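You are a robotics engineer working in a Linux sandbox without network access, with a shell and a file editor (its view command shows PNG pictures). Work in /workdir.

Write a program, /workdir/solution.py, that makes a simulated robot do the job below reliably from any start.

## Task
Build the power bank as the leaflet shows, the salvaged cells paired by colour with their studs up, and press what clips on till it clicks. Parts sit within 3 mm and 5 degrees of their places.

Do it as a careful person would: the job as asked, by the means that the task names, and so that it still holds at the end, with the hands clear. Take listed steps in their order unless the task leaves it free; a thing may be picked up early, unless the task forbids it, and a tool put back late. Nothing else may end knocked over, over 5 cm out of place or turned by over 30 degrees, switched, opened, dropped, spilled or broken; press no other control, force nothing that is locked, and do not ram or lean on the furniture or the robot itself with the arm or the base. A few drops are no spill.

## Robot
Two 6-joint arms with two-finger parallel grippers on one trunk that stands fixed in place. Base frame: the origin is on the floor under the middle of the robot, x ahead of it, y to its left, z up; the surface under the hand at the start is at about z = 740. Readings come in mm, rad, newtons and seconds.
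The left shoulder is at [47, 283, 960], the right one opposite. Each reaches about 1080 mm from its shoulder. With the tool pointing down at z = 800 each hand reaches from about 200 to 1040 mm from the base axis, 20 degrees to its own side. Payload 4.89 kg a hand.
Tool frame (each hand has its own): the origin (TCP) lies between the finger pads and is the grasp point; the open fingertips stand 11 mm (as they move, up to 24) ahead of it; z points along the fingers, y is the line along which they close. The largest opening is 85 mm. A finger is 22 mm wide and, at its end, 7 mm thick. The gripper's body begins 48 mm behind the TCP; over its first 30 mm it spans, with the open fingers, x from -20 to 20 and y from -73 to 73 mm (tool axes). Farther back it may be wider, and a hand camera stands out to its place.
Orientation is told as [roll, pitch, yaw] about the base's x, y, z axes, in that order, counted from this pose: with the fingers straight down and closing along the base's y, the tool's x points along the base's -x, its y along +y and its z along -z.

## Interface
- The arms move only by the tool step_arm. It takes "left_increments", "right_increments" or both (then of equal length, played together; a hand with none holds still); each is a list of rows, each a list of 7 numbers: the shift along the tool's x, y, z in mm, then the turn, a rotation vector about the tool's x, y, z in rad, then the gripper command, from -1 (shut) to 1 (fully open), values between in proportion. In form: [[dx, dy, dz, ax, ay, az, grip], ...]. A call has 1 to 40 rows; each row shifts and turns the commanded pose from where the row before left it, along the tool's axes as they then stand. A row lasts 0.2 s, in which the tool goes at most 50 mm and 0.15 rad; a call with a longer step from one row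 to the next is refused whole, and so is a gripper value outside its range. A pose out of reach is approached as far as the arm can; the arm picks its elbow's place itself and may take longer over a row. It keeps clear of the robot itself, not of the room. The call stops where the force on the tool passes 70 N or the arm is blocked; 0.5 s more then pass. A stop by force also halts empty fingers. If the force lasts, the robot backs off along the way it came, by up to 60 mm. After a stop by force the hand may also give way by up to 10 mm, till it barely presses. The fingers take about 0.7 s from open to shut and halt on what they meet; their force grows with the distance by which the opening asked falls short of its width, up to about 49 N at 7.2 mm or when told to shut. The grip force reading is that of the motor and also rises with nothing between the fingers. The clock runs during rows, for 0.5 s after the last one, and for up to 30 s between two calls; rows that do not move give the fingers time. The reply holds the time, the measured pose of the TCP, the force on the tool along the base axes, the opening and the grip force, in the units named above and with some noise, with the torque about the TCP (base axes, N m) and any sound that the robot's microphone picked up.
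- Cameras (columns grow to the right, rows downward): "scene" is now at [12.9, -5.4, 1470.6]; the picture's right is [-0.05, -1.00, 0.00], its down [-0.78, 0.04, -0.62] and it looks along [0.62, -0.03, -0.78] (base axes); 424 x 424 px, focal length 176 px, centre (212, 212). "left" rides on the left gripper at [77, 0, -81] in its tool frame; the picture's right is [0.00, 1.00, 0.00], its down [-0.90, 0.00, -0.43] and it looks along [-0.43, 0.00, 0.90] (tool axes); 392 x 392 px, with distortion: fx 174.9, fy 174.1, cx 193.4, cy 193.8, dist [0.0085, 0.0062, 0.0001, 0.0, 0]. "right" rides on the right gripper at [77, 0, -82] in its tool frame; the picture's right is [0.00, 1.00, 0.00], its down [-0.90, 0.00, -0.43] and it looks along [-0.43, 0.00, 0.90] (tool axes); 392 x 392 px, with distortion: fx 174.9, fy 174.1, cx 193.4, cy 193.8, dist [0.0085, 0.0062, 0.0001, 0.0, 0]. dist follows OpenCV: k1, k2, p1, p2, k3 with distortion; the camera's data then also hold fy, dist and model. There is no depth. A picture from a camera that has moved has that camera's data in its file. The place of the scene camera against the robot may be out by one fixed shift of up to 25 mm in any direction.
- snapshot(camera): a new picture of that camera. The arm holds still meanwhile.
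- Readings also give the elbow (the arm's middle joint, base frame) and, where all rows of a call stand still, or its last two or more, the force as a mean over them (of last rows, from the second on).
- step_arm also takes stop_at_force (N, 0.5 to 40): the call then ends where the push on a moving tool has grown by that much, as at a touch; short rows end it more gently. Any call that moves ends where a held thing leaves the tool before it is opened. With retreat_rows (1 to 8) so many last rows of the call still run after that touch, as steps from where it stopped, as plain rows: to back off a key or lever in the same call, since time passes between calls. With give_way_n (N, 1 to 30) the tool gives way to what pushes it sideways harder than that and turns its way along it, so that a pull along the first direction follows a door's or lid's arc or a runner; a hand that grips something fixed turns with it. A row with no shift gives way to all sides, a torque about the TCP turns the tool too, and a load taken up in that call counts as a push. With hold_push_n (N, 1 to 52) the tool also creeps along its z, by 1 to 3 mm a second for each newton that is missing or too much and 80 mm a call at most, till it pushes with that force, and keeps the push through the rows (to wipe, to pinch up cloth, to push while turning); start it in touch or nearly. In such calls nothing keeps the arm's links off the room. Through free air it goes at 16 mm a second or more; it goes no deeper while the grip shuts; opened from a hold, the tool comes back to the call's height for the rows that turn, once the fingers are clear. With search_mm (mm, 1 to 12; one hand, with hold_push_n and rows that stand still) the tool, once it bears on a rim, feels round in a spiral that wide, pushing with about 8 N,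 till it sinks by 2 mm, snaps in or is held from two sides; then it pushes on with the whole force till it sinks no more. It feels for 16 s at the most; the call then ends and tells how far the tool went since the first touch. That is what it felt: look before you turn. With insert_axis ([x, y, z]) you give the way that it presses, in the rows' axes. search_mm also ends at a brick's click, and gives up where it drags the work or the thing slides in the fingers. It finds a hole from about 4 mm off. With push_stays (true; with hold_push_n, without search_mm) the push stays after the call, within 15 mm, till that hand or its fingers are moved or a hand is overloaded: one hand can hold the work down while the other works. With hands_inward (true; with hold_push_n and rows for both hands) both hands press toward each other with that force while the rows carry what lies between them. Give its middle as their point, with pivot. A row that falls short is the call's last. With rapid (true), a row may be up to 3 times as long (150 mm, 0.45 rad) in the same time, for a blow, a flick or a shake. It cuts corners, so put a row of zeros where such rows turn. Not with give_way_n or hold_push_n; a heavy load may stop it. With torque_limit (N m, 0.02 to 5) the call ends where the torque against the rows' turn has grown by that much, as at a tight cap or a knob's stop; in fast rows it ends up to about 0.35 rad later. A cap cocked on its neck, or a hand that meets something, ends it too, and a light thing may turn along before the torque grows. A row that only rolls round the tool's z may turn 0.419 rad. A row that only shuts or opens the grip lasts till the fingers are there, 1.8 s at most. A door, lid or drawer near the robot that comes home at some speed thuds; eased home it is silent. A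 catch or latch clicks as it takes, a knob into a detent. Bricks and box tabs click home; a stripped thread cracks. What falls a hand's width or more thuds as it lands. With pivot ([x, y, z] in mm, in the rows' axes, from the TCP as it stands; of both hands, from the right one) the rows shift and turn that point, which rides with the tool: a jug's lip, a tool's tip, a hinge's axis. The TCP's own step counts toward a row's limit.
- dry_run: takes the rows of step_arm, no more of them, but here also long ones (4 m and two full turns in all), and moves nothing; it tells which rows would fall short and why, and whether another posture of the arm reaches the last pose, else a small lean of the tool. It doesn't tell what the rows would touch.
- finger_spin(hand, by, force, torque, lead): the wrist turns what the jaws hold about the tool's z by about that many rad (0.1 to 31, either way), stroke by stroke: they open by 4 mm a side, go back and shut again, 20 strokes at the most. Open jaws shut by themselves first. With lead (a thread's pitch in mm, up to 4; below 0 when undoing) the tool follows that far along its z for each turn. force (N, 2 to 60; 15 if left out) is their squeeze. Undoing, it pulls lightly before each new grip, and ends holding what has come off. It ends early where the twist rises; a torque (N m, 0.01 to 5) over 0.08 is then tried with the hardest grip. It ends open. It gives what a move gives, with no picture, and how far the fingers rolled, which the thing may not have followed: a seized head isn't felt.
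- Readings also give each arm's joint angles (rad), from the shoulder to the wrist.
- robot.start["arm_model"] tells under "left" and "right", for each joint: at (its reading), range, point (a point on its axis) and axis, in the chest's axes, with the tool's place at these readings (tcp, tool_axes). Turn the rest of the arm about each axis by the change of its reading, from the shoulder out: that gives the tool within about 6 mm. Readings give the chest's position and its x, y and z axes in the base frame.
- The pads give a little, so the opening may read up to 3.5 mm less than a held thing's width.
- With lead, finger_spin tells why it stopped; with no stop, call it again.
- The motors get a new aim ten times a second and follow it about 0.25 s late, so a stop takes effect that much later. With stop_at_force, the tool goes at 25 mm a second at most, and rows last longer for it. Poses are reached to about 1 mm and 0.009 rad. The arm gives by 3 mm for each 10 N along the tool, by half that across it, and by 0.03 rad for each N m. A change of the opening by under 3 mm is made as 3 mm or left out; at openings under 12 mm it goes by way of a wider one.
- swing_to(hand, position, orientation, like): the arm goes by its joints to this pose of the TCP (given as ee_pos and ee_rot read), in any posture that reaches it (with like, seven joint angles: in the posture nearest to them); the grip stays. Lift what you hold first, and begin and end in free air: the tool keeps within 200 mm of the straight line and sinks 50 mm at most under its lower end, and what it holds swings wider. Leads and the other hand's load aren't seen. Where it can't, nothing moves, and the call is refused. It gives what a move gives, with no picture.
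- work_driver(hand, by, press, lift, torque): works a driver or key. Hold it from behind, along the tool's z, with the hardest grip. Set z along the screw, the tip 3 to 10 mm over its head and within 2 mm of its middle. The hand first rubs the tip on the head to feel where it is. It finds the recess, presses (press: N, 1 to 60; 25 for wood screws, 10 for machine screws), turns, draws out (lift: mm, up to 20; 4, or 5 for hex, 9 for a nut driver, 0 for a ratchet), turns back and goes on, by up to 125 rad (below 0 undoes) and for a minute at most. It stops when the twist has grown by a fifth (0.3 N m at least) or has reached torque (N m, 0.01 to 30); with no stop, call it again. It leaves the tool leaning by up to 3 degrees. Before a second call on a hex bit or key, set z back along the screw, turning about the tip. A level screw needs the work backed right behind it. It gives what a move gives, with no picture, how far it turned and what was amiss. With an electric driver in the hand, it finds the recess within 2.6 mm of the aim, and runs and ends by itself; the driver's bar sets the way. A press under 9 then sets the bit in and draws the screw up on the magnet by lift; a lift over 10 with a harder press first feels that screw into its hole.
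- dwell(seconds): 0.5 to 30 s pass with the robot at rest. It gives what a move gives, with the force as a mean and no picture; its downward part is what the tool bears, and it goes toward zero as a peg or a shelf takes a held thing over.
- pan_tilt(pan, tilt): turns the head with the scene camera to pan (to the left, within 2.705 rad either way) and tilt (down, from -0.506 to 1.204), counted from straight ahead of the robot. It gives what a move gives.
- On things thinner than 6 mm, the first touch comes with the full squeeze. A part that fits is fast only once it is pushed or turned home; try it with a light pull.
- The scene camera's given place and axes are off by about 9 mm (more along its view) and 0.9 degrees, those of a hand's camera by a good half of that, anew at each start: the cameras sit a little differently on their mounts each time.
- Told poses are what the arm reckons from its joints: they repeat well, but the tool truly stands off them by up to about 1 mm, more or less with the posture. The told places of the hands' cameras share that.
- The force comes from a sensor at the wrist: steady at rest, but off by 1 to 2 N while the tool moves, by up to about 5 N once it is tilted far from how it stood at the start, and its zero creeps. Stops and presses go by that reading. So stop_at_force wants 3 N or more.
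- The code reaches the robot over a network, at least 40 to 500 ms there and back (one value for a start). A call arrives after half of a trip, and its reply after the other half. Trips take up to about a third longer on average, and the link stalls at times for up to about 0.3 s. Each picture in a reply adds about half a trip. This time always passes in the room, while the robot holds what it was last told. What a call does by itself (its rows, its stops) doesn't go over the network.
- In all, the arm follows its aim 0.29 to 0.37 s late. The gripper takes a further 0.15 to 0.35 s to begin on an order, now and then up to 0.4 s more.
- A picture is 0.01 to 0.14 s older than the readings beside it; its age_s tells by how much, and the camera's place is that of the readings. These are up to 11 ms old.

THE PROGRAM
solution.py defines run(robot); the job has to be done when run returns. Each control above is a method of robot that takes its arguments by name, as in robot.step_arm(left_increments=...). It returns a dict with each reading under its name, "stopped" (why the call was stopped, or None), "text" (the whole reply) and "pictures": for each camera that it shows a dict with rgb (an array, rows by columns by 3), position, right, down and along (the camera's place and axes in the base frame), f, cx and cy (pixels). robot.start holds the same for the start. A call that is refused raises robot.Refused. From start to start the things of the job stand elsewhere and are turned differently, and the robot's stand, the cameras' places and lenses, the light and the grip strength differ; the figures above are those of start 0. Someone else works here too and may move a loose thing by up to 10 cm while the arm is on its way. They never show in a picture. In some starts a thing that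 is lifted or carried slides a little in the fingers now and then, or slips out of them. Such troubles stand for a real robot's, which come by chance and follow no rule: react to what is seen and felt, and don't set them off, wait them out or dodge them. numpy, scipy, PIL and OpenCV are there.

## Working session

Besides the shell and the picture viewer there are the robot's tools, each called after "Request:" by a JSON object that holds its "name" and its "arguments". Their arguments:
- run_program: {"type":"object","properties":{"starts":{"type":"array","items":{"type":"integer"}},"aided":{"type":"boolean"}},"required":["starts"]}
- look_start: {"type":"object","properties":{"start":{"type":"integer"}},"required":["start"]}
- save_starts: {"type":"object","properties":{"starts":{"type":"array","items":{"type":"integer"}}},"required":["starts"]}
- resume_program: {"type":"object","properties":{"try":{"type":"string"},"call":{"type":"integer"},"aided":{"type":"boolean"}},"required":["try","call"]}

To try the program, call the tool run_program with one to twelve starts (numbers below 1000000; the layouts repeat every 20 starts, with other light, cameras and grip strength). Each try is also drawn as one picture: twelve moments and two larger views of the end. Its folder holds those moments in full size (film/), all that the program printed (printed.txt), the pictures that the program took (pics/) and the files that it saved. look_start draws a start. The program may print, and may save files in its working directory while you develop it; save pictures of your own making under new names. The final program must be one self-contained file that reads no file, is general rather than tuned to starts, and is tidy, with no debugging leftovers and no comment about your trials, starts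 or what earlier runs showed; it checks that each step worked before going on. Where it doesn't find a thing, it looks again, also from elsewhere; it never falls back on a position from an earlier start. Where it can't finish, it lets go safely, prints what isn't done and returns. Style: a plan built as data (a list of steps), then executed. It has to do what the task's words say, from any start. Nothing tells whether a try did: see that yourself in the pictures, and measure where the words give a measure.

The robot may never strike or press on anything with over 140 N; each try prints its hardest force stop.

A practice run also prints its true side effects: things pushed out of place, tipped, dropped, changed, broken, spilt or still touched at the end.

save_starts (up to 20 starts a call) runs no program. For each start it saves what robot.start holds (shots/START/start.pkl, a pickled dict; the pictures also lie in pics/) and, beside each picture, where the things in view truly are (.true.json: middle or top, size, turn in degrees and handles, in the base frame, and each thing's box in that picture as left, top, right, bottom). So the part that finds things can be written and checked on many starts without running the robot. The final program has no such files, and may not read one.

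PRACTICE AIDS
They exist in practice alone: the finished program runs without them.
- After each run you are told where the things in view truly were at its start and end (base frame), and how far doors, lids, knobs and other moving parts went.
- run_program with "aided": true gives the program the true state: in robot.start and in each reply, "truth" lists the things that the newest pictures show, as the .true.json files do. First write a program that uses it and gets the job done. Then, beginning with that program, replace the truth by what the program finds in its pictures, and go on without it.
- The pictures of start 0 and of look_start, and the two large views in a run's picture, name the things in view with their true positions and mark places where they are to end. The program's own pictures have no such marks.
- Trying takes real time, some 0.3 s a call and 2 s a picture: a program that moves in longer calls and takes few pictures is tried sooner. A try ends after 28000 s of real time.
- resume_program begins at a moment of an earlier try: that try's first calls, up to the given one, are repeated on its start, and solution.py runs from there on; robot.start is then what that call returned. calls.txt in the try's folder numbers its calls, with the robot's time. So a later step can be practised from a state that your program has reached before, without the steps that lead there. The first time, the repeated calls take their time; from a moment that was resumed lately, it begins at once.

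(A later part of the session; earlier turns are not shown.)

```bash
cd /workdir; mkdir -p v; cat > up.py <<'E'
import sys,cv2
src=sys.argv[1]; s=float(sys.argv[2]); out=sys.argv[3]
im=cv2.imread(src)
if len(sys.argv)>4:
    x0,y0,x1,y1=map(int,sys.argv[4:8]); im=im[y0:y1,x0:x1]
cv2.imwrite(out,cv2.resize(im,None,fx=s,fy=s,interpolation=cv2.INTER_CUBIC))
E
python3 up.py shots/0/pics/000_scene.png 5 v/a.png 120 110 340 290; python3 up.py shots/0/pics/000_right.png 3 v/b.png; python3 up.py shots/0/pics/000_left.png 3 v/c.png
python3 - <<'E'
import json,glob
for s in range(20):
    th={}
    for c in ['scene','left','right']:
        for t in json.load(open(f'shots/{s}/pics/000_{c}.true.json'))['things']:
            th[(t['name'],tuple(t['centre']))]=t
    print('---',s)
    for k,t in th.items(): print('  ',t['name'],t['centre'],t['size'],t['yaw'],t['tilt'],t['foot_top_z'], {a:b for a,b in t.items() if a not in ('name','centre','size','yaw','tilt','foot_top_z','box')} or '')
E
```

```text
--- 0
   green round cell [577.0, 244.0, 778.0] [18.0, 18.0, 65.0] -47.0 0 [746.0, 811.0] 
   green round cell [669.0, 119.0, 778.0] [18.0, 18.0, 65.0] -23.0 0 [746.0, 811.0] 
   pink round cell [600.0, 283.0, 778.0] [18.0, 18.0, 65.0] -109.0 0 [746.0, 811.0] 
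   pink round cell [559.0, 160.0, 778.0] [18.0, 18.0, 65.0] -90.0 0 [746.0, 811.0] 
   blue round cell [672.0, 259.0, 778.0] [18.0, 18.0, 65.0] -100.0 0 [746.0, 811.0] 
   blue round cell [630.0, 192.0, 778.0] [18.0, 18.0, 65.0] 39.0 0 [746.0, 811.0] 
   white contact plate [764.0, 276.0, 751.0] [77.0, 50.0, 11.0] -118.0 0 [746.0, 757.0] 
   blue power board [640.0, -108.0, 755.0] [18.0, 44.0, 66.0] -158.0 89 [745.0, 764.0] 
   red fuse link [423.0, 119.0, 744.0] [35.0, 12.0, 8.0] -153.0 0 [740.0, 748.0] 
   orange power bank cover [666.0, -279.0, 775.0] [126.0, 58.0, 72.0] -14.0 90 [746.0, 804.0] 
   charge display [760.0, -99.0, 750.0] [34.0, 18.0, 9.0] -19.0 0 [746.0, 755.0] 
   green power button [768.0, 192.0, 751.0] [14.0, 14.0, 10.0] 176.0 0 [746.0, 756.0] 
   white torch lens [791.0, -45.0, 753.0] [20.0, 20.0, 14.0] -24.0 0 [746.0, 760.0] 
   black carrying handle [552.0, -186.0, 752.0] [96.0, 12.0, 22.0] 27.0 90 [746.0, 758.0] 
   power bank base [649.0, 0.0, 757.0] [126.0, 58.0, 22.0] -90.0 0 [746.0, 768.0] 
   beige work board [759.0, 0.0, 747.0] [680.0, 520.0, 15.0] -90.0 0 [740.0, 755.0] 
--- 1
   green round cell [544.0, 206.0, 778.0] [18.0, 18.0, 65.0] 23.0 0 [746.0, 811.0] 
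   green round cell [619.0, 180.0, 778.0] [18.0, 18.0, 65.0] 109.0 0 [746.0, 811.0] 
   pink round cell [593.0, 277.0, 778.0] [18.0, 18.0, 65.0] -101.0 0 [746.0, 811.0] 
   pink round cell [509.0, 160.0, 778.0] [18.0, 18.0, 65.0] -90.0 0 [746.0, 811.0] 
   blue round cell [649.0, 239.0, 778.0] [18.0, 18.0, 65.0] -13.0 0 [746.0, 811.0] 
   blue round cell [582.0, 141.0, 778.0] [18.0, 18.0, 65.0] -54.0 0 [746.0, 811.0] 
   white contact plate [717.0, 231.0, 751.0] [77.0, 50.0, 11.0] 113.0 0 [746.0, 757.0] 
   blue power board [482.0, -283.0, 755.0] [18.0, 44.0, 66.0] 76.0 89 [745.0, 764.0] 
   red fuse link [445.0, 289.0, 748.0] [35.0, 12.0, 8.0] 107.0 25 [740.0, 757.0] 
   orange power bank cover [711.0, -139.0, 775.0] [126.0, 58.0, 72.0] -92.0 90 [746.0, 804.0] 
   charge display [555.0, -109.0, 750.0] [34.0, 18.0, 9.0] 142.0 0 [746.0, 755.0] 
   green power button [545.0, 30.0, 751.0] [14.0, 14.0, 10.0] -91.0 0 [746.0, 756.0] 
   white torch lens [441.0, -211.0, 750.0] [20.0, 20.0, 14.0] -69.0 23 [739.0, 761.0] 
   black carrying handle [642.0, -264.0, 752.0] [96.0, 12.0, 22.0] 102.0 90 [746.0, 758.0] 
   power bank base [599.0, 0.0, 757.0] [126.0, 58.0, 22.0] -90.0 0 [746.0, 768.0] 
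   beige work board [709.0, 0.0, 747.0] [680.0, 520.0, 15.0] -90.0 0 [740.0, 755.0] 
--- 2
   green round cell [509.0, 115.0, 778.0] [18.0, 18.0, 65.0] -90.0 0 [746.0, 811.0] 
   green round cell [640.0, 8.0, 778.0] [18.0, 18.0, 65.0] 93.0 0 [746.0, 811.0] 
   pink round cell [559.0, 200.0, 778.0] [18.0, 18.0, 65.0] -32.0 0 [746.0, 811.0] 
   pink round cell [509.0, 60.0, 778.0] [18.0, 18.0, 65.0] -90.0 0 [746.0, 811.0] 
   blue round cell [680.0, 160.0, 778.0] [18.0, 18.0, 65.0] -55.0 0 [746.0, 811.0] 
   blue round cell [574.0, 96.0, 778.0] [18.0, 18.0, 65.0] 118.0 0 [746.0, 811.0] 
   white contact plate [714.0, 90.0, 751.0] [77.0, 50.0, 11.0] -90.0 0 [746.0, 757.0] 
   blue power board [543.0, -223.0, 755.0] [18.0, 44.0, 66.0] -48.0 89 [745.0, 764.0] 
   red fuse link [440.0, 20.0, 747.0] [35.0, 12.0, 8.0] -114.0 17 [740.0, 755.0] 
   orange power bank cover [691.0, -362.0, 775.0] [126.0, 58.0, 72.0] 8.0 90 [746.0, 804.0] 
   charge display [470.0, -156.0, 750.0] [34.0, 18.0, 9.0] 179.0 0 [746.0, 755.0] 
   green power button [441.0, -97.0, 745.0] [14.0, 14.0, 10.0] 134.0 0 [740.0, 750.0] 
   white torch lens [551.0, -284.0, 753.0] [20.0, 20.0, 14.0] -16.0 0 [746.0, 760.0] 
   black carrying handle [694.0, -171.0, 752.0] [96.0, 12.0, 22.0] 88.0 90 [746.0, 758.0] 
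   power bank base [599.0, -100.0, 757.0] [126.0, 58.0, 22.0] -90.0 0 [746.0, 768.0] 
   black barrel plug [408.0, -604.0, 745.0] [11.0, 11.0, 42.0] -90.0 90 [740.0, 751.0] 
--- 3
   green round cell [582.0, 163.0, 778.0] [18.0, 18.0, 65.0] 70.0 0 [746.0, 811.0] 
   green round cell [676.0, 40.0, 778.0] [18.0, 18.0, 65.0] -26.0 0 [746.0, 811.0] 
   pink round cell [605.0, 238.0, 778.0] [18.0, 18.0, 65.0] -141.0 0 [746.0, 811.0] 
   pink round cell [561.0, 49.0, 778.0] [18.0, 18.0, 65.0] -90.0 0 [746.0, 811.0] 
   blue round cell [667.0, 193.0, 778.0] [18.0, 18.0, 65.0] -15.0 0 [746.0, 811.0] 
   blue round cell [597.0, 106.0, 778.0] [18.0, 18.0, 65.0] -15.0 0 [746.0, 811.0] 
   white contact plate [693.0, 297.0, 751.0] [77.0, 50.0, 11.0] -127.0 7 [740.0, 761.0] 
   blue power board [720.0, -133.0, 755.0] [18.0, 44.0, 66.0] -34.0 89 [745.0, 764.0] 
   red fuse link [523.0, 86.0, 750.0] [35.0, 12.0, 8.0] 77.0 0 [746.0, 754.0] 
   orange power bank cover [761.0, -313.0, 775.0] [126.0, 58.0, 72.0] 104.0 90 [746.0, 804.0] 
   charge display [517.0, -291.0, 750.0] [34.0, 18.0, 9.0] -148.0 0 [746.0, 755.0] 
   green power button [549.0, -60.0, 751.0] [14.0, 14.0, 10.0] -90.0 0 [746.0, 756.0] 
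   white torch lens [573.0, -162.0, 753.0] [20.0, 20.0, 14.0] 82.0 0 [746.0, 760.0] 
   black carrying handle [646.0, -294.0, 752.0] [96.0, 12.0, 22.0] -170.0 90 [746.0, 758.0] 
   black barrel plug [458.0, -554.0, 745.0] [11.0, 11.0, 42.0] -90.0 90 [740.0, 751.0] 
   power bank base [649.0, -50.0, 757.0] [126.0, 58.0, 22.0] -90.0 0 [746.0, 768.0] 
--- 4
   green round cell [559.0, 265.0, 778.0] [18.0, 18.0, 65.0] -90.0 0 [746.0, 811.0] 
   green round cell [682.0, 237.0, 778.0] [18.0, 18.0, 65.0] -96.0 0 [746.0, 811.0] 
   pink round cell [601.0, 448.0, 772.0] [18.0, 18.0, 65.0] 46.0 0 [740.0, 805.0] 
   pink round cell [559.0, 210.0, 778.0] [18.0, 18.0, 65.0] -90.0 0 [746.0, 811.0] 
   blue round cell [681.0, 308.0, 778.0] [18.0, 18.0, 65.0] -109.0 0 [746.0, 811.0] 
   blue round cell [598.0, 192.0, 778.0] [18.0, 18.0, 65.0] -166.0 0 [746.0, 811.0] 
   white contact plate [559.0, 107.0, 751.0] [77.0, 50.0, 11.0] 132.0 0 [746.0, 757.0] 
   blue power board [551.0, -247.0, 755.0] [18.0, 44.0, 66.0] -106.0 89 [745.0, 764.0] 
   red fuse link [489.0, 196.0, 744.0] [35.0, 12.0, 8.0] 87.0 0 [740.0, 748.0] 
   orange power bank cover [765.0, -67.0, 775.0] [126.0, 58.0, 72.0] -98.0 90 [746.0, 804.0] 
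   charge display [510.0, -149.0, 750.0] [34.0, 18.0, 9.0] -7.0 0 [746.0, 755.0] 
   green power button [641.0, 256.0, 751.0] [14.0, 14.0, 10.0] -174.0 0 [746.0, 756.0] 
   white torch lens [654.0, -249.0, 753.0] [20.0, 20.0, 14.0] -44.0 0 [746.0, 760.0] 
   black carrying handle [632.0, -79.0, 752.0] [96.0, 12.0, 22.0] 61.0 90 [746.0, 758.0] 
   power bank base [649.0, 50.0, 757.0] [126.0, 58.0, 22.0] -90.0 0 [746.0, 768.0] 
   beige work board [759.0, 50.0, 747.0] [680.0, 520.0, 15.0] -90.0 0 [740.0, 755.0] 
--- 5
   green round cell [559.0, 165.0, 778.0] [18.0, 18.0, 65.0] -90.0 0 [746.0, 811.0] 
   green round cell [713.0, 16.0, 778.0] [18.0, 18.0, 65.0] -113.0 0 [746.0, 811.0] 
   pink round cell [672.0, 197.0, 778.0] [18.0, 18.0, 65.0] 112.0 0 [746.0, 811.0] 
   pink round cell [622.0, 147.0, 778.0] [18.0, 18.0, 65.0] -8.0 0 [746.0, 811.0] 
   blue round cell [711.0, 173.0, 778.0] [18.0, 18.0, 65.0] 37.0 0 [746.0, 811.0] 
   blue round cell [654.0, 63.0, 778.0] [18.0, 18.0, 65.0] 29.0 0 [746.0, 811.0] 
   white contact plate [755.0, 93.0, 751.0] [77.0, 50.0, 11.0] 168.0 0 [746.0, 757.0] 
   blue power board [529.0, -233.0, 755.0] [18.0, 44.0, 66.0] -4.0 89 [745.0, 764.0] 
   red fuse link [430.0, -26.0, 744.0] [35.0, 12.0, 8.0] 112.0 0 [740.0, 748.0] 
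   orange power bank cover [747.0, -174.0, 775.0] [126.0, 58.0, 72.0] 88.0 90 [746.0, 804.0] 
   charge display [768.0, -324.0, 750.0] [34.0, 18.0, 9.0] -114.0 0 [746.0, 755.0] 
   green power button [744.0, 215.0, 751.0] [14.0, 14.0, 10.0] -124.0 0 [746.0, 756.0] 
   white torch lens [627.0, -141.0, 753.0] [20.0, 20.0, 14.0] -95.0 0 [746.0, 760.0] 
   black carrying handle [561.0, -348.0, 752.0] [96.0, 12.0, 22.0] 103.0 90 [746.0, 758.0] 
   power bank base [649.0, -50.0, 757.0] [126.0, 58.0, 22.0] -90.0 0 [746.0, 768.0] 
   beige work board [759.0, -50.0, 747.0] [680.0, 520.0, 15.0] -90.0 0 [740.0, 755.0] 
--- 6
   green round cell [576.0, 280.0, 778.0] [18.0, 18.0, 65.0] -15.0 0 [746.0, 811.0] 
   green round cell [709.0, 206.0, 778.0] [18.0, 18.0, 65.0] -14.0 0 [746.0, 811.0] 
   pink round cell [656.0, 366.0, 778.0] [18.0, 18.0, 65.0] -4.0 0 [746.0, 811.0] 
   pink round cell [600.0, 160.0, 778.0] [18.0, 18.0, 65.0] -14.0 0 [746.0, 811.0] 
   blue round cell [740.0, 266.0, 778.0] [18.0, 18.0, 65.0] 28.0 0 [746.0, 811.0] 
   blue round cell [648.0, 174.0, 778.0] [18.0, 18.0, 65.0] -118.0 0 [746.0, 811.0] 
   white contact plate [763.0, 134.0, 751.0] [77.0, 50.0, 11.0] 111.0 0 [746.0, 757.0] 
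   blue power board [653.0, -56.0, 755.0] [18.0, 44.0, 66.0] -50.0 89 [745.0, 764.0] 
   red fuse link [440.0, 142.0, 744.0] [35.0, 12.0, 8.0] 148.0 0 [740.0, 748.0] 
   orange power bank cover [670.0, -253.0, 775.0] [126.0, 58.0, 72.0] 92.0 90 [746.0, 804.0] 
   charge display [502.0, -166.0, 750.0] [34.0, 18.0, 9.0] 1.0 0 [746.0, 755.0] 
   green power button [702.0, 133.0, 751.0] [14.0, 14.0, 10.0] 78.0 0 [746.0, 756.0] 
   white torch lens [796.0, -152.0, 753.0] [20.0, 20.0, 14.0] -168.0 0 [746.0, 760.0] 
   black carrying handle [729.0, -44.0, 752.0] [96.0, 12.0, 22.0] 130.0 90 [746.0, 758.0] 
   black barrel plug [458.0, -454.0, 745.0] [11.0, 11.0, 42.0] -90.0 90 [740.0, 751.0] 
   black barrel plug [458.0, -506.0, 745.0] [11.0, 11.0, 42.0] -90.0 90 [740.0, 751.0] 
--- 7
   green round cell [593.0, 332.0, 778.0] [18.0, 18.0, 65.0] -159.0 0 [746.0, 811.0] 
   green round cell [653.0, 211.0, 778.0] [18.0, 18.0, 65.0] 9.0 0 [746.0, 811.0] 
   pink round cell [619.0, 370.0, 778.0] [18.0, 18.0, 65.0] -90.0 0 [746.0, 811.0] 
   pink round cell [595.0, 295.0, 778.0] [18.0, 18.0, 65.0] 93.0 0 [746.0, 811.0] 
   blue round cell [667.0, 339.0, 778.0] [18.0, 18.0, 65.0] -147.0 0 [746.0, 811.0] 
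   blue round cell [614.0, 215.0, 778.0] [18.0, 18.0, 65.0] -115.0 0 [746.0, 811.0] 
   white contact plate [767.0, 383.0, 751.0] [77.0, 50.0, 11.0] 52.0 0 [746.0, 757.0] 
   blue power board [501.0, -45.0, 752.0] [18.0, 44.0, 66.0] -144.0 95 [740.0, 764.0] 
   red fuse link [535.0, 280.0, 750.0] [35.0, 12.0, 8.0] 149.0 0 [746.0, 754.0] 
   orange power bank cover [751.0, -49.0, 775.0] [126.0, 58.0, 72.0] -106.0 90 [746.0, 804.0] 
   charge display [571.0, -12.0, 750.0] [34.0, 18.0, 9.0] -138.0 0 [746.0, 755.0] 
   green power button [758.0, 313.0, 751.0] [14.0, 14.0, 10.0] 142.0 0 [746.0, 756.0] 
   white torch lens [559.0, -211.0, 753.0] [20.0, 20.0, 14.0] 25.0 0 [746.0, 760.0] 
   black carrying handle [668.0, -172.0, 752.0] [96.0, 12.0, 22.0] 69.0 90 [746.0, 758.0] 
   power bank base [649.0, 100.0, 757.0] [126.0, 58.0, 22.0] -90.0 0 [746.0, 768.0] 
   black barrel plug [458.0, -404.0, 745.0] [11.0, 11.0, 42.0] -90.0 90 [740.0, 751.0] 
--- 8
   green round cell [537.0, 204.0, 778.0] [18.0, 18.0, 65.0] -69.0 0 [746.0, 811.0] 
   green round cell [661.0, 127.0, 778.0] [18.0, 18.0, 65.0] 50.0 0 [746.0, 811.0] 
   pink round cell [582.0, 352.0, 772.0] [18.0, 18.0, 65.0] -107.0 0 [740.0, 805.0] 
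   pink round cell [509.0, 160.0, 778.0] [18.0, 18.0, 65.0] -90.0 0 [746.0, 811.0] 
   blue round cell [716.0, 249.0, 778.0] [18.0, 18.0, 65.0] -179.0 0 [746.0, 811.0] 
   blue round cell [570.0, 132.0, 778.0] [18.0, 18.0, 65.0] 13.0 0 [746.0, 811.0] 
   white contact plate [472.0, 301.0, 751.0] [77.0, 50.0, 11.0] 66.0 0 [746.0, 757.0] 
   blue power board [459.0, -157.0, 755.0] [18.0, 44.0, 66.0] -124.0 89 [745.0, 764.0] 
   red fuse link [464.0, 55.0, 750.0] [35.0, 12.0, 8.0] 57.0 0 [746.0, 754.0] 
   orange power bank cover [459.0, -278.0, 775.0] [126.0, 58.0, 72.0] 0.0 90 [746.0, 804.0] 
   charge display [701.0, -272.0, 750.0] [34.0, 18.0, 9.0] -69.0 0 [746.0, 755.0] 
   green power button [659.0, -44.0, 751.0] [14.0, 14.0, 10.0] 27.0 0 [746.0, 756.0] 
   white torch lens [717.0, -140.0, 753.0] [20.0, 20.0, 14.0] 91.0 0 [746.0, 760.0] 
   black carrying handle [459.0, -229.0, 752.0] [96.0, 12.0, 22.0] 0.0 90 [746.0, 758.0] 
   leaflet [868.0, 0.0, 879.0] [420.0, 193.0, 265.0] -90.0 0 [746.0, 1011.0] 
   power bank base [599.0, 0.0, 757.0] [126.0, 58.0, 22.0] -90.0 0 [746.0, 768.0] 
--- 9
   green round cell [509.0, 215.0, 778.0] [18.0, 18.0, 65.0] -90.0 0 [746.0, 811.0] 
   green round cell [700.0, 196.0, 778.0] [18.0, 18.0, 65.0] -150.0 0 [746.0, 811.0] 
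   pink round cell [532.0, 279.0, 778.0] [18.0, 18.0, 65.0] -90.0 0 [746.0, 811.0] 
   pink round cell [509.0, 160.0, 778.0] [18.0, 18.0, 65.0] -90.0 0 [746.0, 811.0] 
   blue round cell [710.0, 254.0, 778.0] [18.0, 18.0, 65.0] -105.0 0 [746.0, 811.0] 
   blue round cell [599.0, 100.0, 778.0] [18.0, 18.0, 65.0] 78.0 0 [746.0, 811.0] 
   white contact plate [693.0, 323.0, 751.0] [77.0, 50.0, 11.0] -180.0 0 [746.0, 757.0] 
   blue power board [460.0, -286.0, 755.0] [18.0, 44.0, 66.0] -124.0 89 [745.0, 764.0] 
   red fuse link [442.0, 164.0, 748.0] [35.0, 12.0, 8.0] -146.0 14 [740.0, 757.0] 
   orange power bank cover [685.0, -298.0, 775.0] [126.0, 58.0, 72.0] 53.0 90 [746.0, 804.0] 
   charge display [553.0, -266.0, 750.0] [34.0, 18.0, 9.0] 66.0 0 [746.0, 755.0] 
   green power button [694.0, 126.0, 751.0] [14.0, 14.0, 10.0] -9.0 0 [746.0, 756.0] 
   white torch lens [628.0, -162.0, 753.0] [20.0, 20.0, 14.0] -159.0 0 [746.0, 760.0] 
   black carrying handle [687.0, -204.0, 752.0] [96.0, 12.0, 22.0] -4.0 90 [746.0, 758.0] 
   power bank base [599.0, 0.0, 757.0] [126.0, 58.0, 22.0] -90.0 0 [746.0, 768.0] 
   leaflet [868.0, 0.0, 879.0] [420.0, 193.0, 265.0] -90.0 0 [746.0, 1011.0] 
--- 10
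   green round cell [609.0, 315.0, 778.0] [18.0, 18.0, 65.0] -90.0 0 [746.0, 811.0] 
   green round cell [762.0, 274.0, 778.0] [18.0, 18.0, 65.0] -115.0 0 [746.0, 811.0] 
   pink round cell [666.0, 473.0, 749.0] [18.0, 18.0, 65.0] 179.0 90 [736.0, 762.0] 
   pink round cell [645.0, 295.0, 778.0] [18.0, 18.0, 65.0] -128.0 0 [746.0, 811.0] 
   blue round cell [729.0, 315.0, 778.0] [18.0, 18.0, 65.0] -90.0 0 [746.0, 811.0] 
   blue round cell [705.0, 224.0, 778.0] [18.0, 18.0, 65.0] -164.0 0 [746.0, 811.0] 
   white contact plate [738.0, 400.0, 751.0] [77.0, 50.0, 11.0] -47.0 0 [746.0, 757.0] 
   blue power board [782.0, -157.0, 755.0] [18.0, 44.0, 66.0] 147.0 89 [745.0, 764.0] 
   red fuse link [540.0, 268.0, 747.0] [35.0, 12.0, 8.0] -99.0 32 [740.0, 753.0] 
   orange power bank cover [621.0, -204.0, 775.0] [126.0, 58.0, 72.0] 15.0 90 [746.0, 804.0] 
   charge display [645.0, -125.0, 750.0] [34.0, 18.0, 9.0] -123.0 0 [746.0, 755.0] 
   green power button [780.0, 134.0, 751.0] [14.0, 14.0, 10.0] -16.0 0 [746.0, 756.0] 
   white torch lens [679.0, -72.0, 753.0] [20.0, 20.0, 14.0] 65.0 0 [746.0, 760.0] 
   black carrying handle [864.0, -169.0, 752.0] [96.0, 12.0, 22.0] -45.0 90 [746.0, 758.0] 
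   power bank base [699.0, 100.0, 757.0] [126.0, 58.0, 22.0] -90.0 0 [746.0, 768.0] 
   beige work board [809.0, 100.0, 747.0] [680.0, 520.0, 15.0] -90.0 0 [740.0, 755.0] 
--- 11
   green round cell [509.0, 215.0, 778.0] [18.0, 18.0, 65.0] -90.0 0 [746.0, 811.0] 
   green round cell [683.0, 89.0, 778.0] [18.0, 18.0, 65.0] 55.0 0 [746.0, 811.0] 
   pink round cell [617.0, 259.0, 778.0] [18.0, 18.0, 65.0] 37.0 0 [746.0, 811.0] 
   pink round cell [523.0, 124.0, 778.0] [18.0, 18.0, 65.0] -79.0 0 [746.0, 811.0] 
   blue round cell [665.0, 221.0, 778.0] [18.0, 18.0, 65.0] 2.0 0 [746.0, 811.0] 
   blue round cell [609.0, 120.0, 778.0] [18.0, 18.0, 65.0] -176.0 0 [746.0, 811.0] 
   white contact plate [705.0, -46.0, 751.0] [77.0, 50.0, 11.0] 171.0 0 [746.0, 757.0] 
   blue power board [459.0, -128.0, 752.0] [18.0, 44.0, 66.0] 162.0 95 [740.0, 764.0] 
   red fuse link [485.0, 271.0, 750.0] [35.0, 12.0, 8.0] -165.0 0 [746.0, 754.0] 
   orange power bank cover [736.0, -263.0, 775.0] [126.0, 58.0, 72.0] -178.0 90 [746.0, 804.0] 
   charge display [694.0, -126.0, 750.0] [34.0, 18.0, 9.0] 17.0 0 [746.0, 755.0] 
   green power button [660.0, 290.0, 751.0] [14.0, 14.0, 10.0] -84.0 0 [746.0, 756.0] 
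   white torch lens [457.0, -58.0, 753.0] [20.0, 20.0, 14.0] 33.0 0 [746.0, 760.0] 
   black carrying handle [458.0, -227.0, 752.0] [96.0, 12.0, 22.0] -156.0 90 [746.0, 758.0] 
   power bank base [599.0, 0.0, 757.0] [126.0, 58.0, 22.0] -90.0 0 [746.0, 768.0] 
   beige work board [709.0, 0.0, 747.0] [680.0, 520.0, 15.0] -90.0 0 [740.0, 755.0] 
--- 12
   green round cell [583.0, 336.0, 778.0] [18.0, 18.0, 65.0] -117.0 0 [746.0, 811.0] 
   green round cell [641.0, 224.0, 778.0] [18.0, 18.0, 65.0] 21.0 0 [746.0, 811.0] 
   pink round cell [601.0, 387.0, 778.0] [18.0, 18.0, 65.0] -10.0 0 [746.0, 811.0] 
   pink round cell [559.0, 260.0, 778.0] [18.0, 18.0, 65.0] -90.0 0 [746.0, 811.0] 
   blue round cell [683.0, 344.0, 778.0] [18.0, 18.0, 65.0] 150.0 0 [746.0, 811.0] 
   blue round cell [598.0, 225.0, 778.0] [18.0, 18.0, 65.0] 79.0 0 [746.0, 811.0] 
   white contact plate [750.0, 248.0, 751.0] [77.0, 50.0, 11.0] -25.0 0 [746.0, 757.0] 
   blue power board [598.0, -194.0, 755.0] [18.0, 44.0, 66.0] -78.0 89 [745.0, 764.0] 
   red fuse link [514.0, 169.0, 750.0] [35.0, 12.0, 8.0] -11.0 0 [746.0, 754.0] 
   orange power bank cover [753.0, -209.0, 775.0] [126.0, 58.0, 72.0] -87.0 90 [746.0, 804.0] 
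   charge display [746.0, 29.0, 750.0] [34.0, 18.0, 9.0] -130.0 0 [746.0, 755.0] 
   green power button [764.0, 147.0, 751.0] [14.0, 14.0, 10.0] -175.0 0 [746.0, 756.0] 
   white torch lens [528.0, -156.0, 753.0] [20.0, 20.0, 14.0] -90.0 0 [746.0, 760.0] 
   black carrying handle [581.0, -110.0, 752.0] [96.0, 12.0, 22.0] -5.0 90 [746.0, 758.0] 
   black barrel plug [458.0, -404.0, 745.0] [11.0, 11.0, 42.0] -90.0 90 [740.0, 751.0] 
   black barrel plug [458.0, -456.0, 745.0] [11.0, 11.0, 42.0] -90.0 90 [740.0, 751.0] 
--- 13
   green round cell [509.0, 215.0, 778.0] [18.0, 18.0, 65.0] -90.0 0 [746.0, 811.0] 
   green round cell [703.0, 119.0, 778.0] [18.0, 18.0, 65.0] 159.0 0 [746.0, 811.0] 
   pink round cell [557.0, 296.0, 778.0] [18.0, 18.0, 65.0] 12.0 0 [746.0, 811.0] 
   pink round cell [509.0, 160.0, 778.0] [18.0, 18.0, 65.0] -90.0 0 [746.0, 811.0] 
   blue round cell [603.0, 217.0, 778.0] [18.0, 18.0, 65.0] -169.0 0 [746.0, 811.0] 
   blue round cell [535.0, 91.0, 778.0] [18.0, 18.0, 65.0] 95.0 0 [746.0, 811.0] 
   white contact plate [630.0, 309.0, 751.0] [77.0, 50.0, 11.0] 174.0 0 [746.0, 757.0] 
   blue power board [435.0, -89.0, 752.0] [18.0, 44.0, 66.0] -180.0 88 [737.0, 767.0] 
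   red fuse link [470.0, 7.0, 750.0] [35.0, 12.0, 8.0] 69.0 0 [746.0, 754.0] 
   orange power bank cover [596.0, -126.0, 775.0] [126.0, 58.0, 72.0] -163.0 90 [746.0, 804.0] 
   charge display [496.0, -99.0, 750.0] [34.0, 18.0, 9.0] -87.0 0 [746.0, 755.0] 
   green power button [677.0, 47.0, 751.0] [14.0, 14.0, 10.0] 51.0 0 [746.0, 756.0] 
   white torch lens [555.0, -302.0, 753.0] [20.0, 20.0, 14.0] 103.0 0 [746.0, 760.0] 
   black carrying handle [590.0, -237.0, 752.0] [96.0, 12.0, 22.0] -19.0 90 [746.0, 758.0] 
   power bank base [599.0, 0.0, 757.0] [126.0, 58.0, 22.0] -90.0 0 [746.0, 768.0] 
   beige work board [709.0, 0.0, 747.0] [680.0, 520.0, 15.0] -90.0 0 [740.0, 755.0] 
--- 14
   green round cell [509.0, 315.0, 778.0] [18.0, 18.0, 65.0] -90.0 0 [746.0, 811.0] 
   green round cell [716.0, 182.0, 778.0] [18.0, 18.0, 65.0] -79.0 0 [746.0, 811.0] 
   pink round cell [569.0, 370.0, 778.0] [18.0, 18.0, 65.0] -90.0 0 [746.0, 811.0] 
   pink round cell [552.0, 210.0, 778.0] [18.0, 18.0, 65.0] -48.0 0 [746.0, 811.0] 
   blue round cell [638.0, 281.0, 778.0] [18.0, 18.0, 65.0] -109.0 0 [746.0, 811.0] 
   blue round cell [605.0, 198.0, 778.0] [18.0, 18.0, 65.0] 63.0 0 [746.0, 811.0] 
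   white contact plate [704.0, 245.0, 751.0] [77.0, 50.0, 11.0] 93.0 0 [746.0, 757.0] 
   blue power board [442.0, 13.0, 753.0] [18.0, 44.0, 66.0] 176.0 88 [737.0, 769.0] 
   red fuse link [466.0, 200.0, 750.0] [35.0, 12.0, 8.0] 147.0 0 [746.0, 754.0] 
   orange power bank cover [647.0, -72.0, 775.0] [126.0, 58.0, 72.0] -176.0 90 [746.0, 804.0] 
   charge display [718.0, 35.0, 750.0] [34.0, 18.0, 9.0] -165.0 0 [746.0, 755.0] 
   green power button [509.0, 204.0, 751.0] [14.0, 14.0, 10.0] -142.0 0 [746.0, 756.0] 
   white torch lens [573.0, -198.0, 753.0] [20.0, 20.0, 14.0] -4.0 0 [746.0, 760.0] 
   black carrying handle [479.0, -183.0, 752.0] [96.0, 12.0, 22.0] -125.0 90 [746.0, 758.0] 
   power bank base [599.0, 100.0, 757.0] [126.0, 58.0, 22.0] -90.0 0 [746.0, 768.0] 
   beige work board [709.0, 100.0, 747.0] [680.0, 520.0, 15.0] -90.0 0 [740.0, 755.0] 
--- 15
   green round cell [546.0, 162.0, 778.0] [18.0, 18.0, 65.0] -100.0 0 [746.0, 811.0] 
   green round cell [618.0, 74.0, 778.0] [18.0, 18.0, 65.0] 96.0 0 [746.0, 811.0] 
   pink round cell [569.0, 220.0, 778.0] [18.0, 18.0, 65.0] -90.0 0 [746.0, 811.0] 
   pink round cell [509.0, 110.0, 778.0] [18.0, 18.0, 65.0] -90.0 0 [746.0, 811.0] 
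   blue round cell [593.0, 174.0, 778.0] [18.0, 18.0, 65.0] 12.0 0 [746.0, 811.0] 
   blue round cell [569.0, 110.0, 778.0] [18.0, 18.0, 65.0] -90.0 0 [746.0, 811.0] 
   white contact plate [473.0, 271.0, 751.0] [77.0, 50.0, 11.0] -88.0 0 [746.0, 757.0] 
   blue power board [478.0, -271.0, 755.0] [18.0, 44.0, 66.0] 180.0 89 [745.0, 764.0] 
   orange power bank cover [728.0, -353.0, 775.0] [126.0, 58.0, 72.0] 179.0 90 [746.0, 804.0] 
   charge display [532.0, -156.0, 750.0] [34.0, 18.0, 9.0] -17.0 0 [746.0, 755.0] 
   green power button [716.0, 53.0, 751.0] [14.0, 14.0, 10.0] -37.0 0 [746.0, 756.0] 
   white torch lens [698.0, -147.0, 753.0] [20.0, 20.0, 14.0] -43.0 0 [746.0, 760.0] 
   black carrying handle [541.0, -343.0, 752.0] [96.0, 12.0, 22.0] 30.0 90 [746.0, 758.0] 
   power bank base [599.0, -50.0, 757.0] [126.0, 58.0, 22.0] -90.0 0 [746.0, 768.0] 
   beige work board [709.0, -50.0, 747.0] [680.0, 520.0, 15.0] -90.0 0 [740.0, 755.0] 
   leaflet [868.0, -50.0, 879.0] [420.0, 193.0, 265.0] -90.0 0 [746.0, 1011.0] 
--- 16
   green round cell [509.0, 165.0, 778.0] [18.0, 18.0, 65.0] -90.0 0 [746.0, 811.0] 
   green round cell [695.0, 69.0, 778.0] [18.0, 18.0, 65.0] 36.0 0 [746.0, 811.0] 
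   pink round cell [552.0, 248.0, 778.0] [18.0, 18.0, 65.0] 3.0 0 [746.0, 811.0] 
   pink round cell [529.0, 65.0, 778.0] [18.0, 18.0, 65.0] -122.0 0 [746.0, 811.0] 
   blue round cell [611.0, 151.0, 778.0] [18.0, 18.0, 65.0] -124.0 0 [746.0, 811.0] 
   blue round cell [569.0, 110.0, 778.0] [18.0, 18.0, 65.0] -90.0 0 [746.0, 811.0] 
   white contact plate [699.0, 228.0, 751.0] [77.0, 50.0, 11.0] 66.0 0 [746.0, 757.0] 
   blue power board [513.0, -328.0, 755.0] [18.0, 44.0, 66.0] 21.0 89 [745.0, 764.0] 
   red fuse link [466.0, 175.0, 750.0] [35.0, 12.0, 8.0] -70.0 0 [746.0, 754.0] 
   orange power bank cover [705.0, -343.0, 775.0] [126.0, 58.0, 72.0] 155.0 90 [746.0, 804.0] 
   charge display [610.0, -148.0, 750.0] [34.0, 18.0, 9.0] 86.0 0 [746.0, 755.0] 
   green power button [730.0, -23.0, 751.0] [14.0, 14.0, 10.0] -118.0 0 [746.0, 756.0] 
   white torch lens [444.0, -197.0, 751.0] [20.0, 20.0, 14.0] 179.0 35 [740.0, 762.0] 
   black carrying handle [701.0, -184.0, 752.0] [96.0, 12.0, 22.0] -81.0 90 [746.0, 758.0] 
   power bank base [599.0, -50.0, 757.0] [126.0, 58.0, 22.0] -90.0 0 [746.0, 768.0] 
   beige work board [709.0, -50.0, 747.0] [680.0, 520.0, 15.0] -90.0 0 [740.0, 755.0] 
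--- 17
   green round cell [559.0, 265.0, 778.0] [18.0, 18.0, 65.0] -90.0 0 [746.0, 811.0] 
   green round cell [703.0, 189.0, 778.0] [18.0, 18.0, 65.0] -128.0 0 [746.0, 811.0] 
   pink round cell [597.0, 325.0, 778.0] [18.0, 18.0, 65.0] -136.0 0 [746.0, 811.0] 
   pink round cell [559.0, 210.0, 778.0] [18.0, 18.0, 65.0] -90.0 0 [746.0, 811.0] 
   blue round cell [672.0, 305.0, 778.0] [18.0, 18.0, 65.0] -141.0 0 [746.0, 811.0] 
   blue round cell [654.0, 181.0, 778.0] [18.0, 18.0, 65.0] 25.0 0 [746.0, 811.0] 
   white contact plate [766.0, 145.0, 751.0] [77.0, 50.0, 11.0] 92.0 0 [746.0, 757.0] 
   blue power board [687.0, -245.0, 755.0] [18.0, 44.0, 66.0] 178.0 89 [745.0, 764.0] 
   red fuse link [503.0, 297.0, 750.0] [35.0, 12.0, 8.0] -63.0 0 [746.0, 754.0] 
   orange power bank cover [800.0, -244.0, 775.0] [126.0, 58.0, 72.0] 27.0 90 [746.0, 804.0] 
   charge display [571.0, -214.0, 750.0] [34.0, 18.0, 9.0] -55.0 0 [746.0, 755.0] 
   green power button [579.0, 137.0, 751.0] [14.0, 14.0, 10.0] -115.0 0 [746.0, 756.0] 
   white torch lens [781.0, 23.0, 753.0] [20.0, 20.0, 14.0] -76.0 0 [746.0, 760.0] 
   black carrying handle [682.0, -134.0, 752.0] [96.0, 12.0, 22.0] -94.0 90 [746.0, 758.0] 
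   power bank base [649.0, 50.0, 757.0] [126.0, 58.0, 22.0] -90.0 0 [746.0, 768.0] 
   beige work board [759.0, 50.0, 747.0] [680.0, 520.0, 15.0] -90.0 0 [740.0, 755.0] 
--- 18
   green round cell [562.0, 269.0, 778.0] [18.0, 18.0, 65.0] 78.0 0 [746.0, 811.0] 
   green round cell [688.0, 106.0, 778.0] [18.0, 18.0, 65.0] -14.0 0 [746.0, 811.0] 
   pink round cell [629.0, 331.0, 778.0] [18.0, 18.0, 65.0] -139.0 0 [746.0, 811.0] 
   pink round cell [579.0, 175.0, 778.0] [18.0, 18.0, 65.0] 148.0 0 [746.0, 811.0] 
   blue round cell [654.0, 230.0, 778.0] [18.0, 18.0, 65.0] 105.0 0 [746.0, 811.0] 
   blue round cell [614.0, 198.0, 778.0] [18.0, 18.0, 65.0] -86.0 0 [746.0, 811.0] 
   white contact plate [755.0, 314.0, 751.0] [77.0, 50.0, 11.0] 10.0 0 [746.0, 757.0] 
   blue power board [733.0, -76.0, 755.0] [18.0, 44.0, 66.0] -60.0 89 [745.0, 764.0] 
   red fuse link [508.0, 205.0, 750.0] [35.0, 12.0, 8.0] 5.0 0 [746.0, 754.0] 
   orange power bank cover [769.0, -276.0, 775.0] [126.0, 58.0, 72.0] 157.0 90 [746.0, 804.0] 
   charge display [507.0, -272.0, 750.0] [34.0, 18.0, 9.0] 59.0 0 [746.0, 755.0] 
   green power button [434.0, -22.0, 745.0] [14.0, 14.0, 10.0] -138.0 0 [740.0, 750.0] 
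   white torch lens [710.0, -124.0, 753.0] [20.0, 20.0, 14.0] -154.0 0 [746.0, 760.0] 
   black carrying handle [624.0, -252.0, 752.0] [96.0, 12.0, 22.0] 79.0 90 [746.0, 758.0] 
   power bank base [649.0, 0.0, 757.0] [126.0, 58.0, 22.0] -90.0 0 [746.0, 768.0] 
   beige work board [759.0, 0.0, 747.0] [680.0, 520.0, 15.0] -90.0 0 [740.0, 755.0] 
--- 19
   green round cell [509.0, 215.0, 778.0] [18.0, 18.0, 65.0] -90.0 0 [746.0, 811.0] 
   green round cell [593.0, 147.0, 778.0] [18.0, 18.0, 65.0] 64.0 0 [746.0, 811.0] 
   pink round cell [569.0, 270.0, 778.0] [18.0, 18.0, 65.0] -90.0 0 [746.0, 811.0] 
   pink round cell [509.0, 160.0, 778.0] [18.0, 18.0, 65.0] -90.0 0 [746.0, 811.0] 
   blue round cell [586.0, 207.0, 778.0] [18.0, 18.0, 65.0] -179.0 0 [746.0, 811.0] 
   blue round cell [533.0, 98.0, 778.0] [18.0, 18.0, 65.0] 134.0 0 [746.0, 811.0] 
   white contact plate [718.0, 268.0, 751.0] [77.0, 50.0, 11.0] 7.0 0 [746.0, 757.0] 
   blue power board [454.0, -184.0, 752.0] [18.0, 44.0, 66.0] -159.0 95 [740.0, 764.0] 
   red fuse link [459.0, 181.0, 750.0] [35.0, 12.0, 8.0] 175.0 0 [746.0, 754.0] 
   orange power bank cover [668.0, -221.0, 775.0] [126.0, 58.0, 72.0] 10.0 90 [746.0, 804.0] 
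   charge display [583.0, -116.0, 750.0] [34.0, 18.0, 9.0] -11.0 0 [746.0, 755.0] 
   green power button [716.0, 153.0, 751.0] [14.0, 14.0, 10.0] 62.0 0 [746.0, 756.0] 
   white torch lens [495.0, -269.0, 753.0] [20.0, 20.0, 14.0] -61.0 0 [746.0, 760.0] 
   black carrying handle [734.0, -86.0, 752.0] [96.0, 12.0, 22.0] 78.0 90 [746.0, 758.0] 
   power bank base [599.0, 0.0, 757.0] [126.0, 58.0, 22.0] -90.0 0 [746.0, 768.0] 
   beige work board [709.0, 0.0, 747.0] [680.0, 520.0, 15.0] -90.0 0 [740.0, 755.0] 
```

View /workdir/v/a.png

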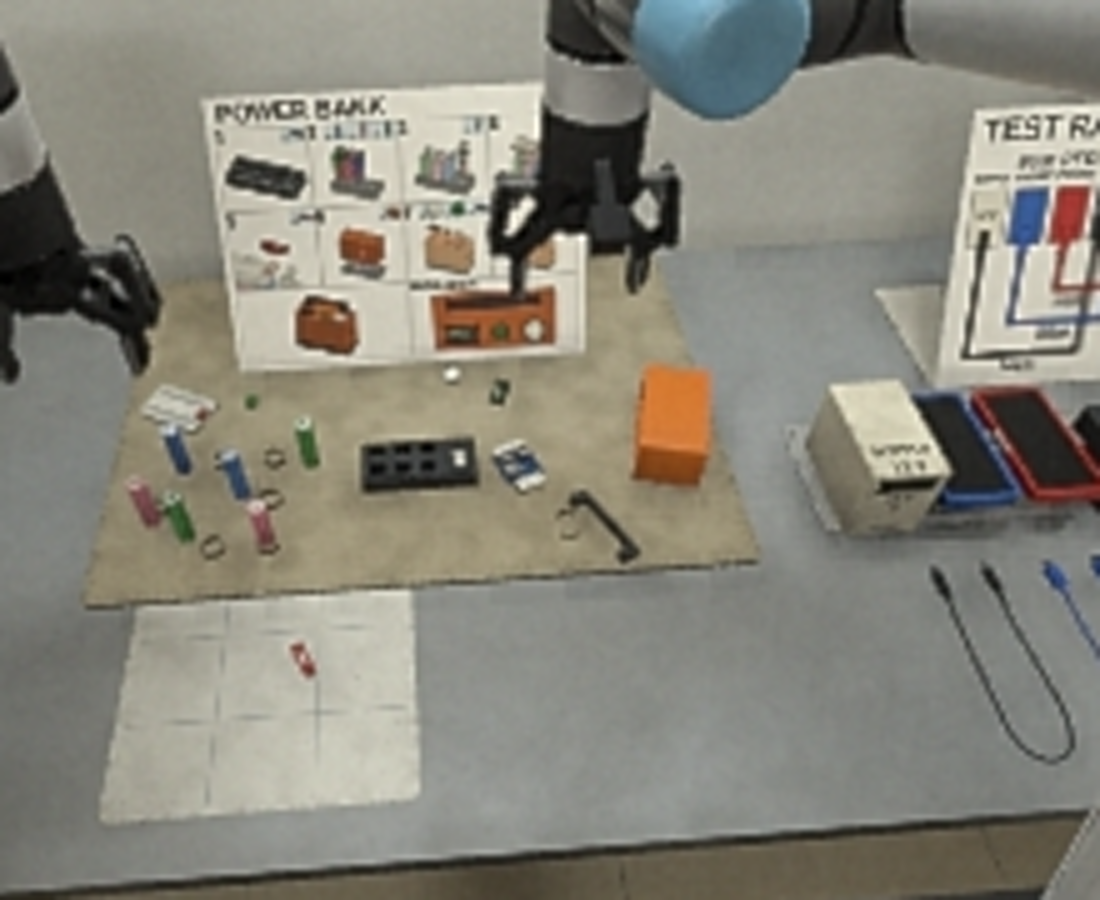

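View /workdir/v/b.png

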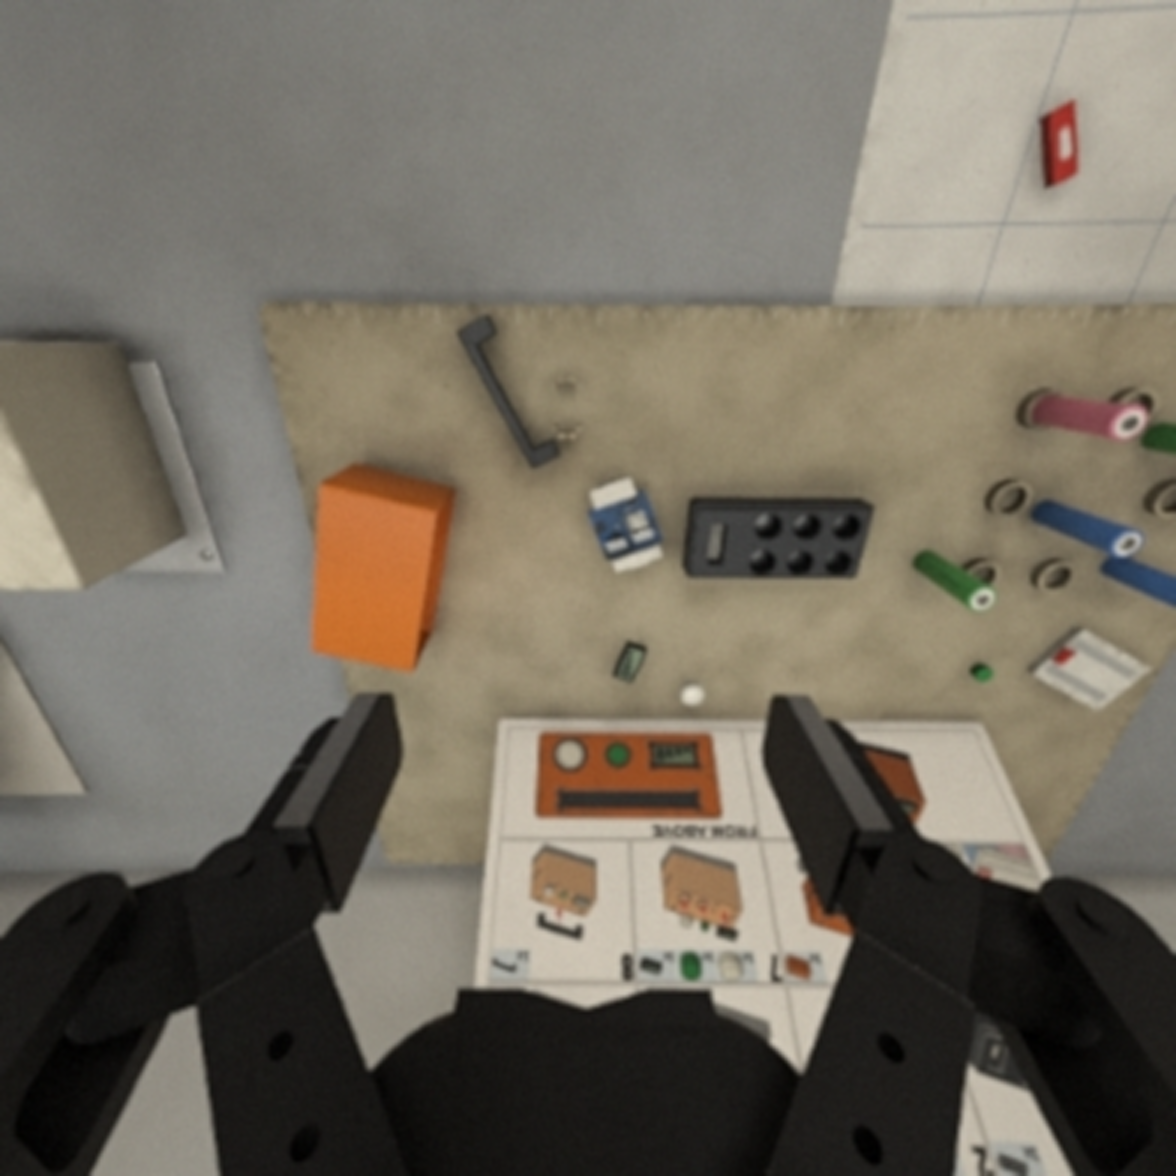

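View /workdir/v/c.png

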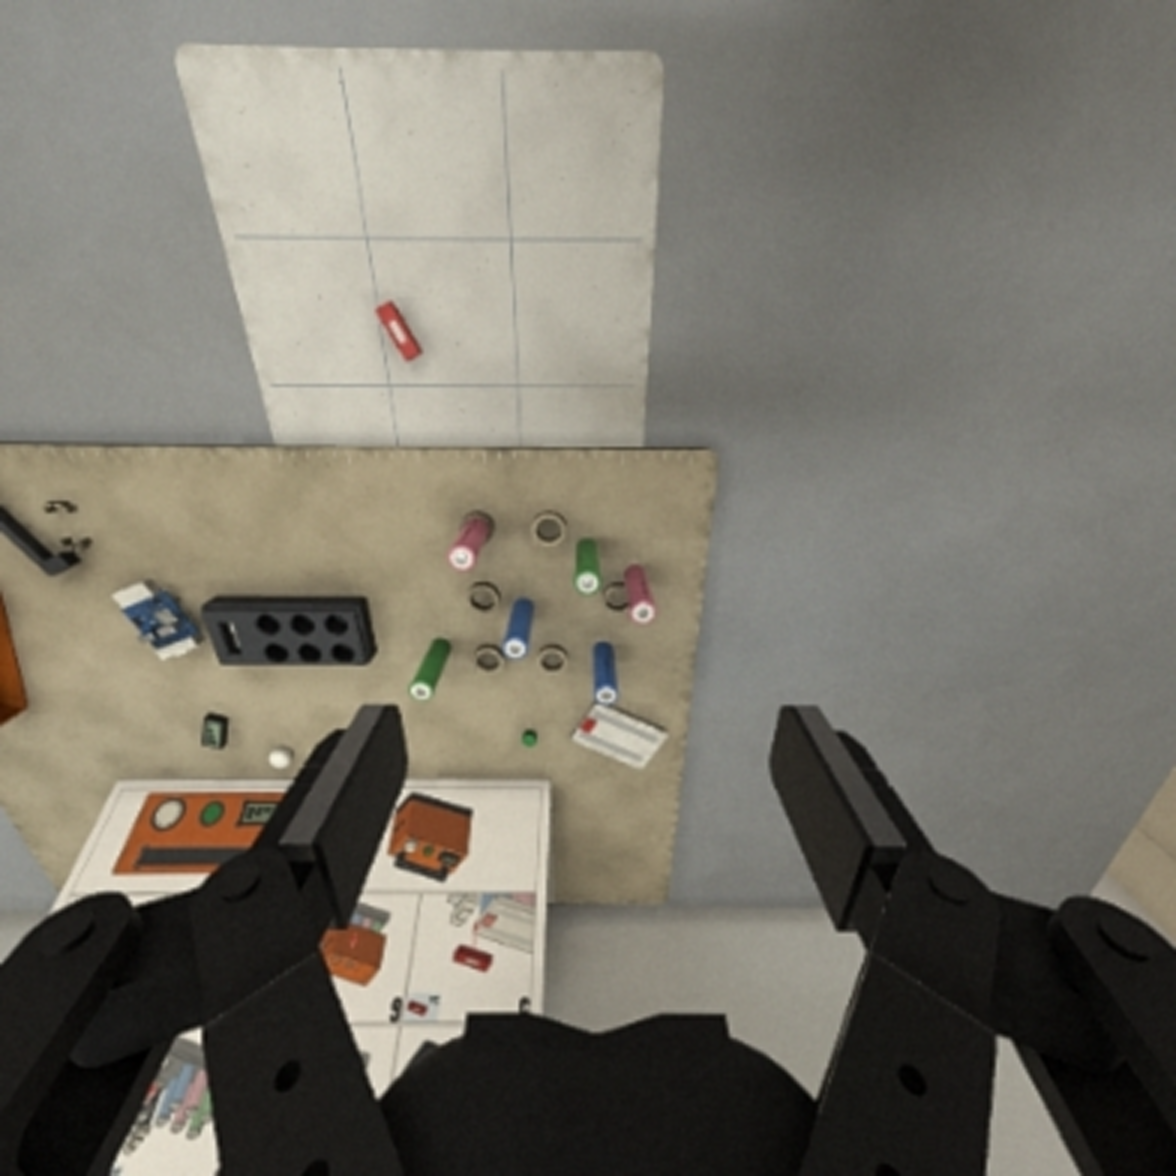

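```bash
cd /workdir; mkdir -p dev; cat > dev/lib0.py <<'E'
import numpy as np, cv2, pickle, time
from scipy.spatial.transform import Rotation as Rot
R0=np.diag([-1.,1.,-1.])
def rpy(r,p,y): return Rot.from_euler('xyz',[r,p,y]).as_matrix()@R0
def to_rpy(R): return Rot.from_matrix(R@R0).as_euler('xyz')
D=np.pi/180
class Bot:
    def __init__(s,robot):
        s.r=robot; s.last=robot.start; s.grip={'left':1.,'right':1.}; s.shots=[]
        s.truth=robot.start.get('truth')
    def pose(s,h):
        return np.array(s.last[h+'_ee_pos'],float), rpy(*s.last[h+'_ee_rot'])
    def rows(s,p0,Ra,p1,Rb,g,step=40,turn=0.14):
        rv=Rot.from_matrix(Ra.T@Rb).as_rotvec()
        n=max(1,int(np.ceil(max(np.linalg.norm(p1-p0)/step,np.linalg.norm(rv)/turn))))
        out=[];R=Ra.copy();dR=Rot.from_rotvec(rv/n).as_matrix()
        for i in range(n):
            out.append([*map(float,R.T@(p1-p0)/n),*map(float,rv/n),float(g)]);R=R@dR
        return out
    def call(s,h,rows,**k):
        s.last=s.r.step_arm(**{h+'_increments':rows},**k); return s.last
    def move(s,h,p,R=None,g=None,step=40,turn=0.14,**k):
        p0,Ra=s.pose(h)
        if R is None:R=Ra
        if g is not None:s.grip[h]=g
        rows=s.rows(p0,Ra,np.array(p,float),R,s.grip[h],step,turn)
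        for i in range(0,len(rows),40):
            r=s.call(h,rows[i:i+40],**k)
            if r['stopped']: print('  stopped',r['stopped']);break
        q,Rq=s.pose(h)
        print('move',h,np.round(p,1),'err',np.round(q-p,1),'rot',np.round(Rot.from_matrix(Rq@R.T).as_rotvec()/D,2),'F',r[h+'_force'],'w',r[h+'_gripper_width'],'t',r['time'])
        return r
    def snap(s,c,tag=''):
        r=s.r.snapshot(camera=c); s.last=r if 'left_ee_pos' in r else s.last
        s.shots.append((tag,c,r)); return r['pictures'][c]
    def look(s,h,target,dist,R,tag='',off=(0,0)):
        cam=np.array([77,0,-81.5]); al=np.array([-.431,0,.902]); dn=np.array([-.902,0,-.431])
        c=np.array(target)-R@(al*dist+dn*off[1]+np.array([0,off[0],0]))
        s.move(h,c-R@cam,R); return s.snap(h,tag)
    def save(s,name='shots.pkl'):
        pickle.dump(s.shots,open(name,'wb'))
E
cat > dev/e1.py <<'E'
def run(robot):
    b=Bot(robot)
    print({k:(v if k!='pictures' else list(v)) for k,v in robot.start.items() if k not in('text','arm_model')})
    bx,by=649,0
    b.move('left',[450,400,1050])
    r=b.last; print(r['text']); print(list(r['pictures']))
    R=rpy(0,-60*D,0)
    print(R)
    b.move('right',[650,-100,1000],R)
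    b.snap('right'); print(b.last['text'])
    for z,x in ((955,895),(875,866),(800,840)):
        for y in (-150,-50,50,150):
            b.look('right',[x,y,z],165,R,off=(0,-25))
    b.snap('scene')
    b.save()
E
cat dev/lib0.py dev/e1.py > solution.py
```

```text
(no output)
```

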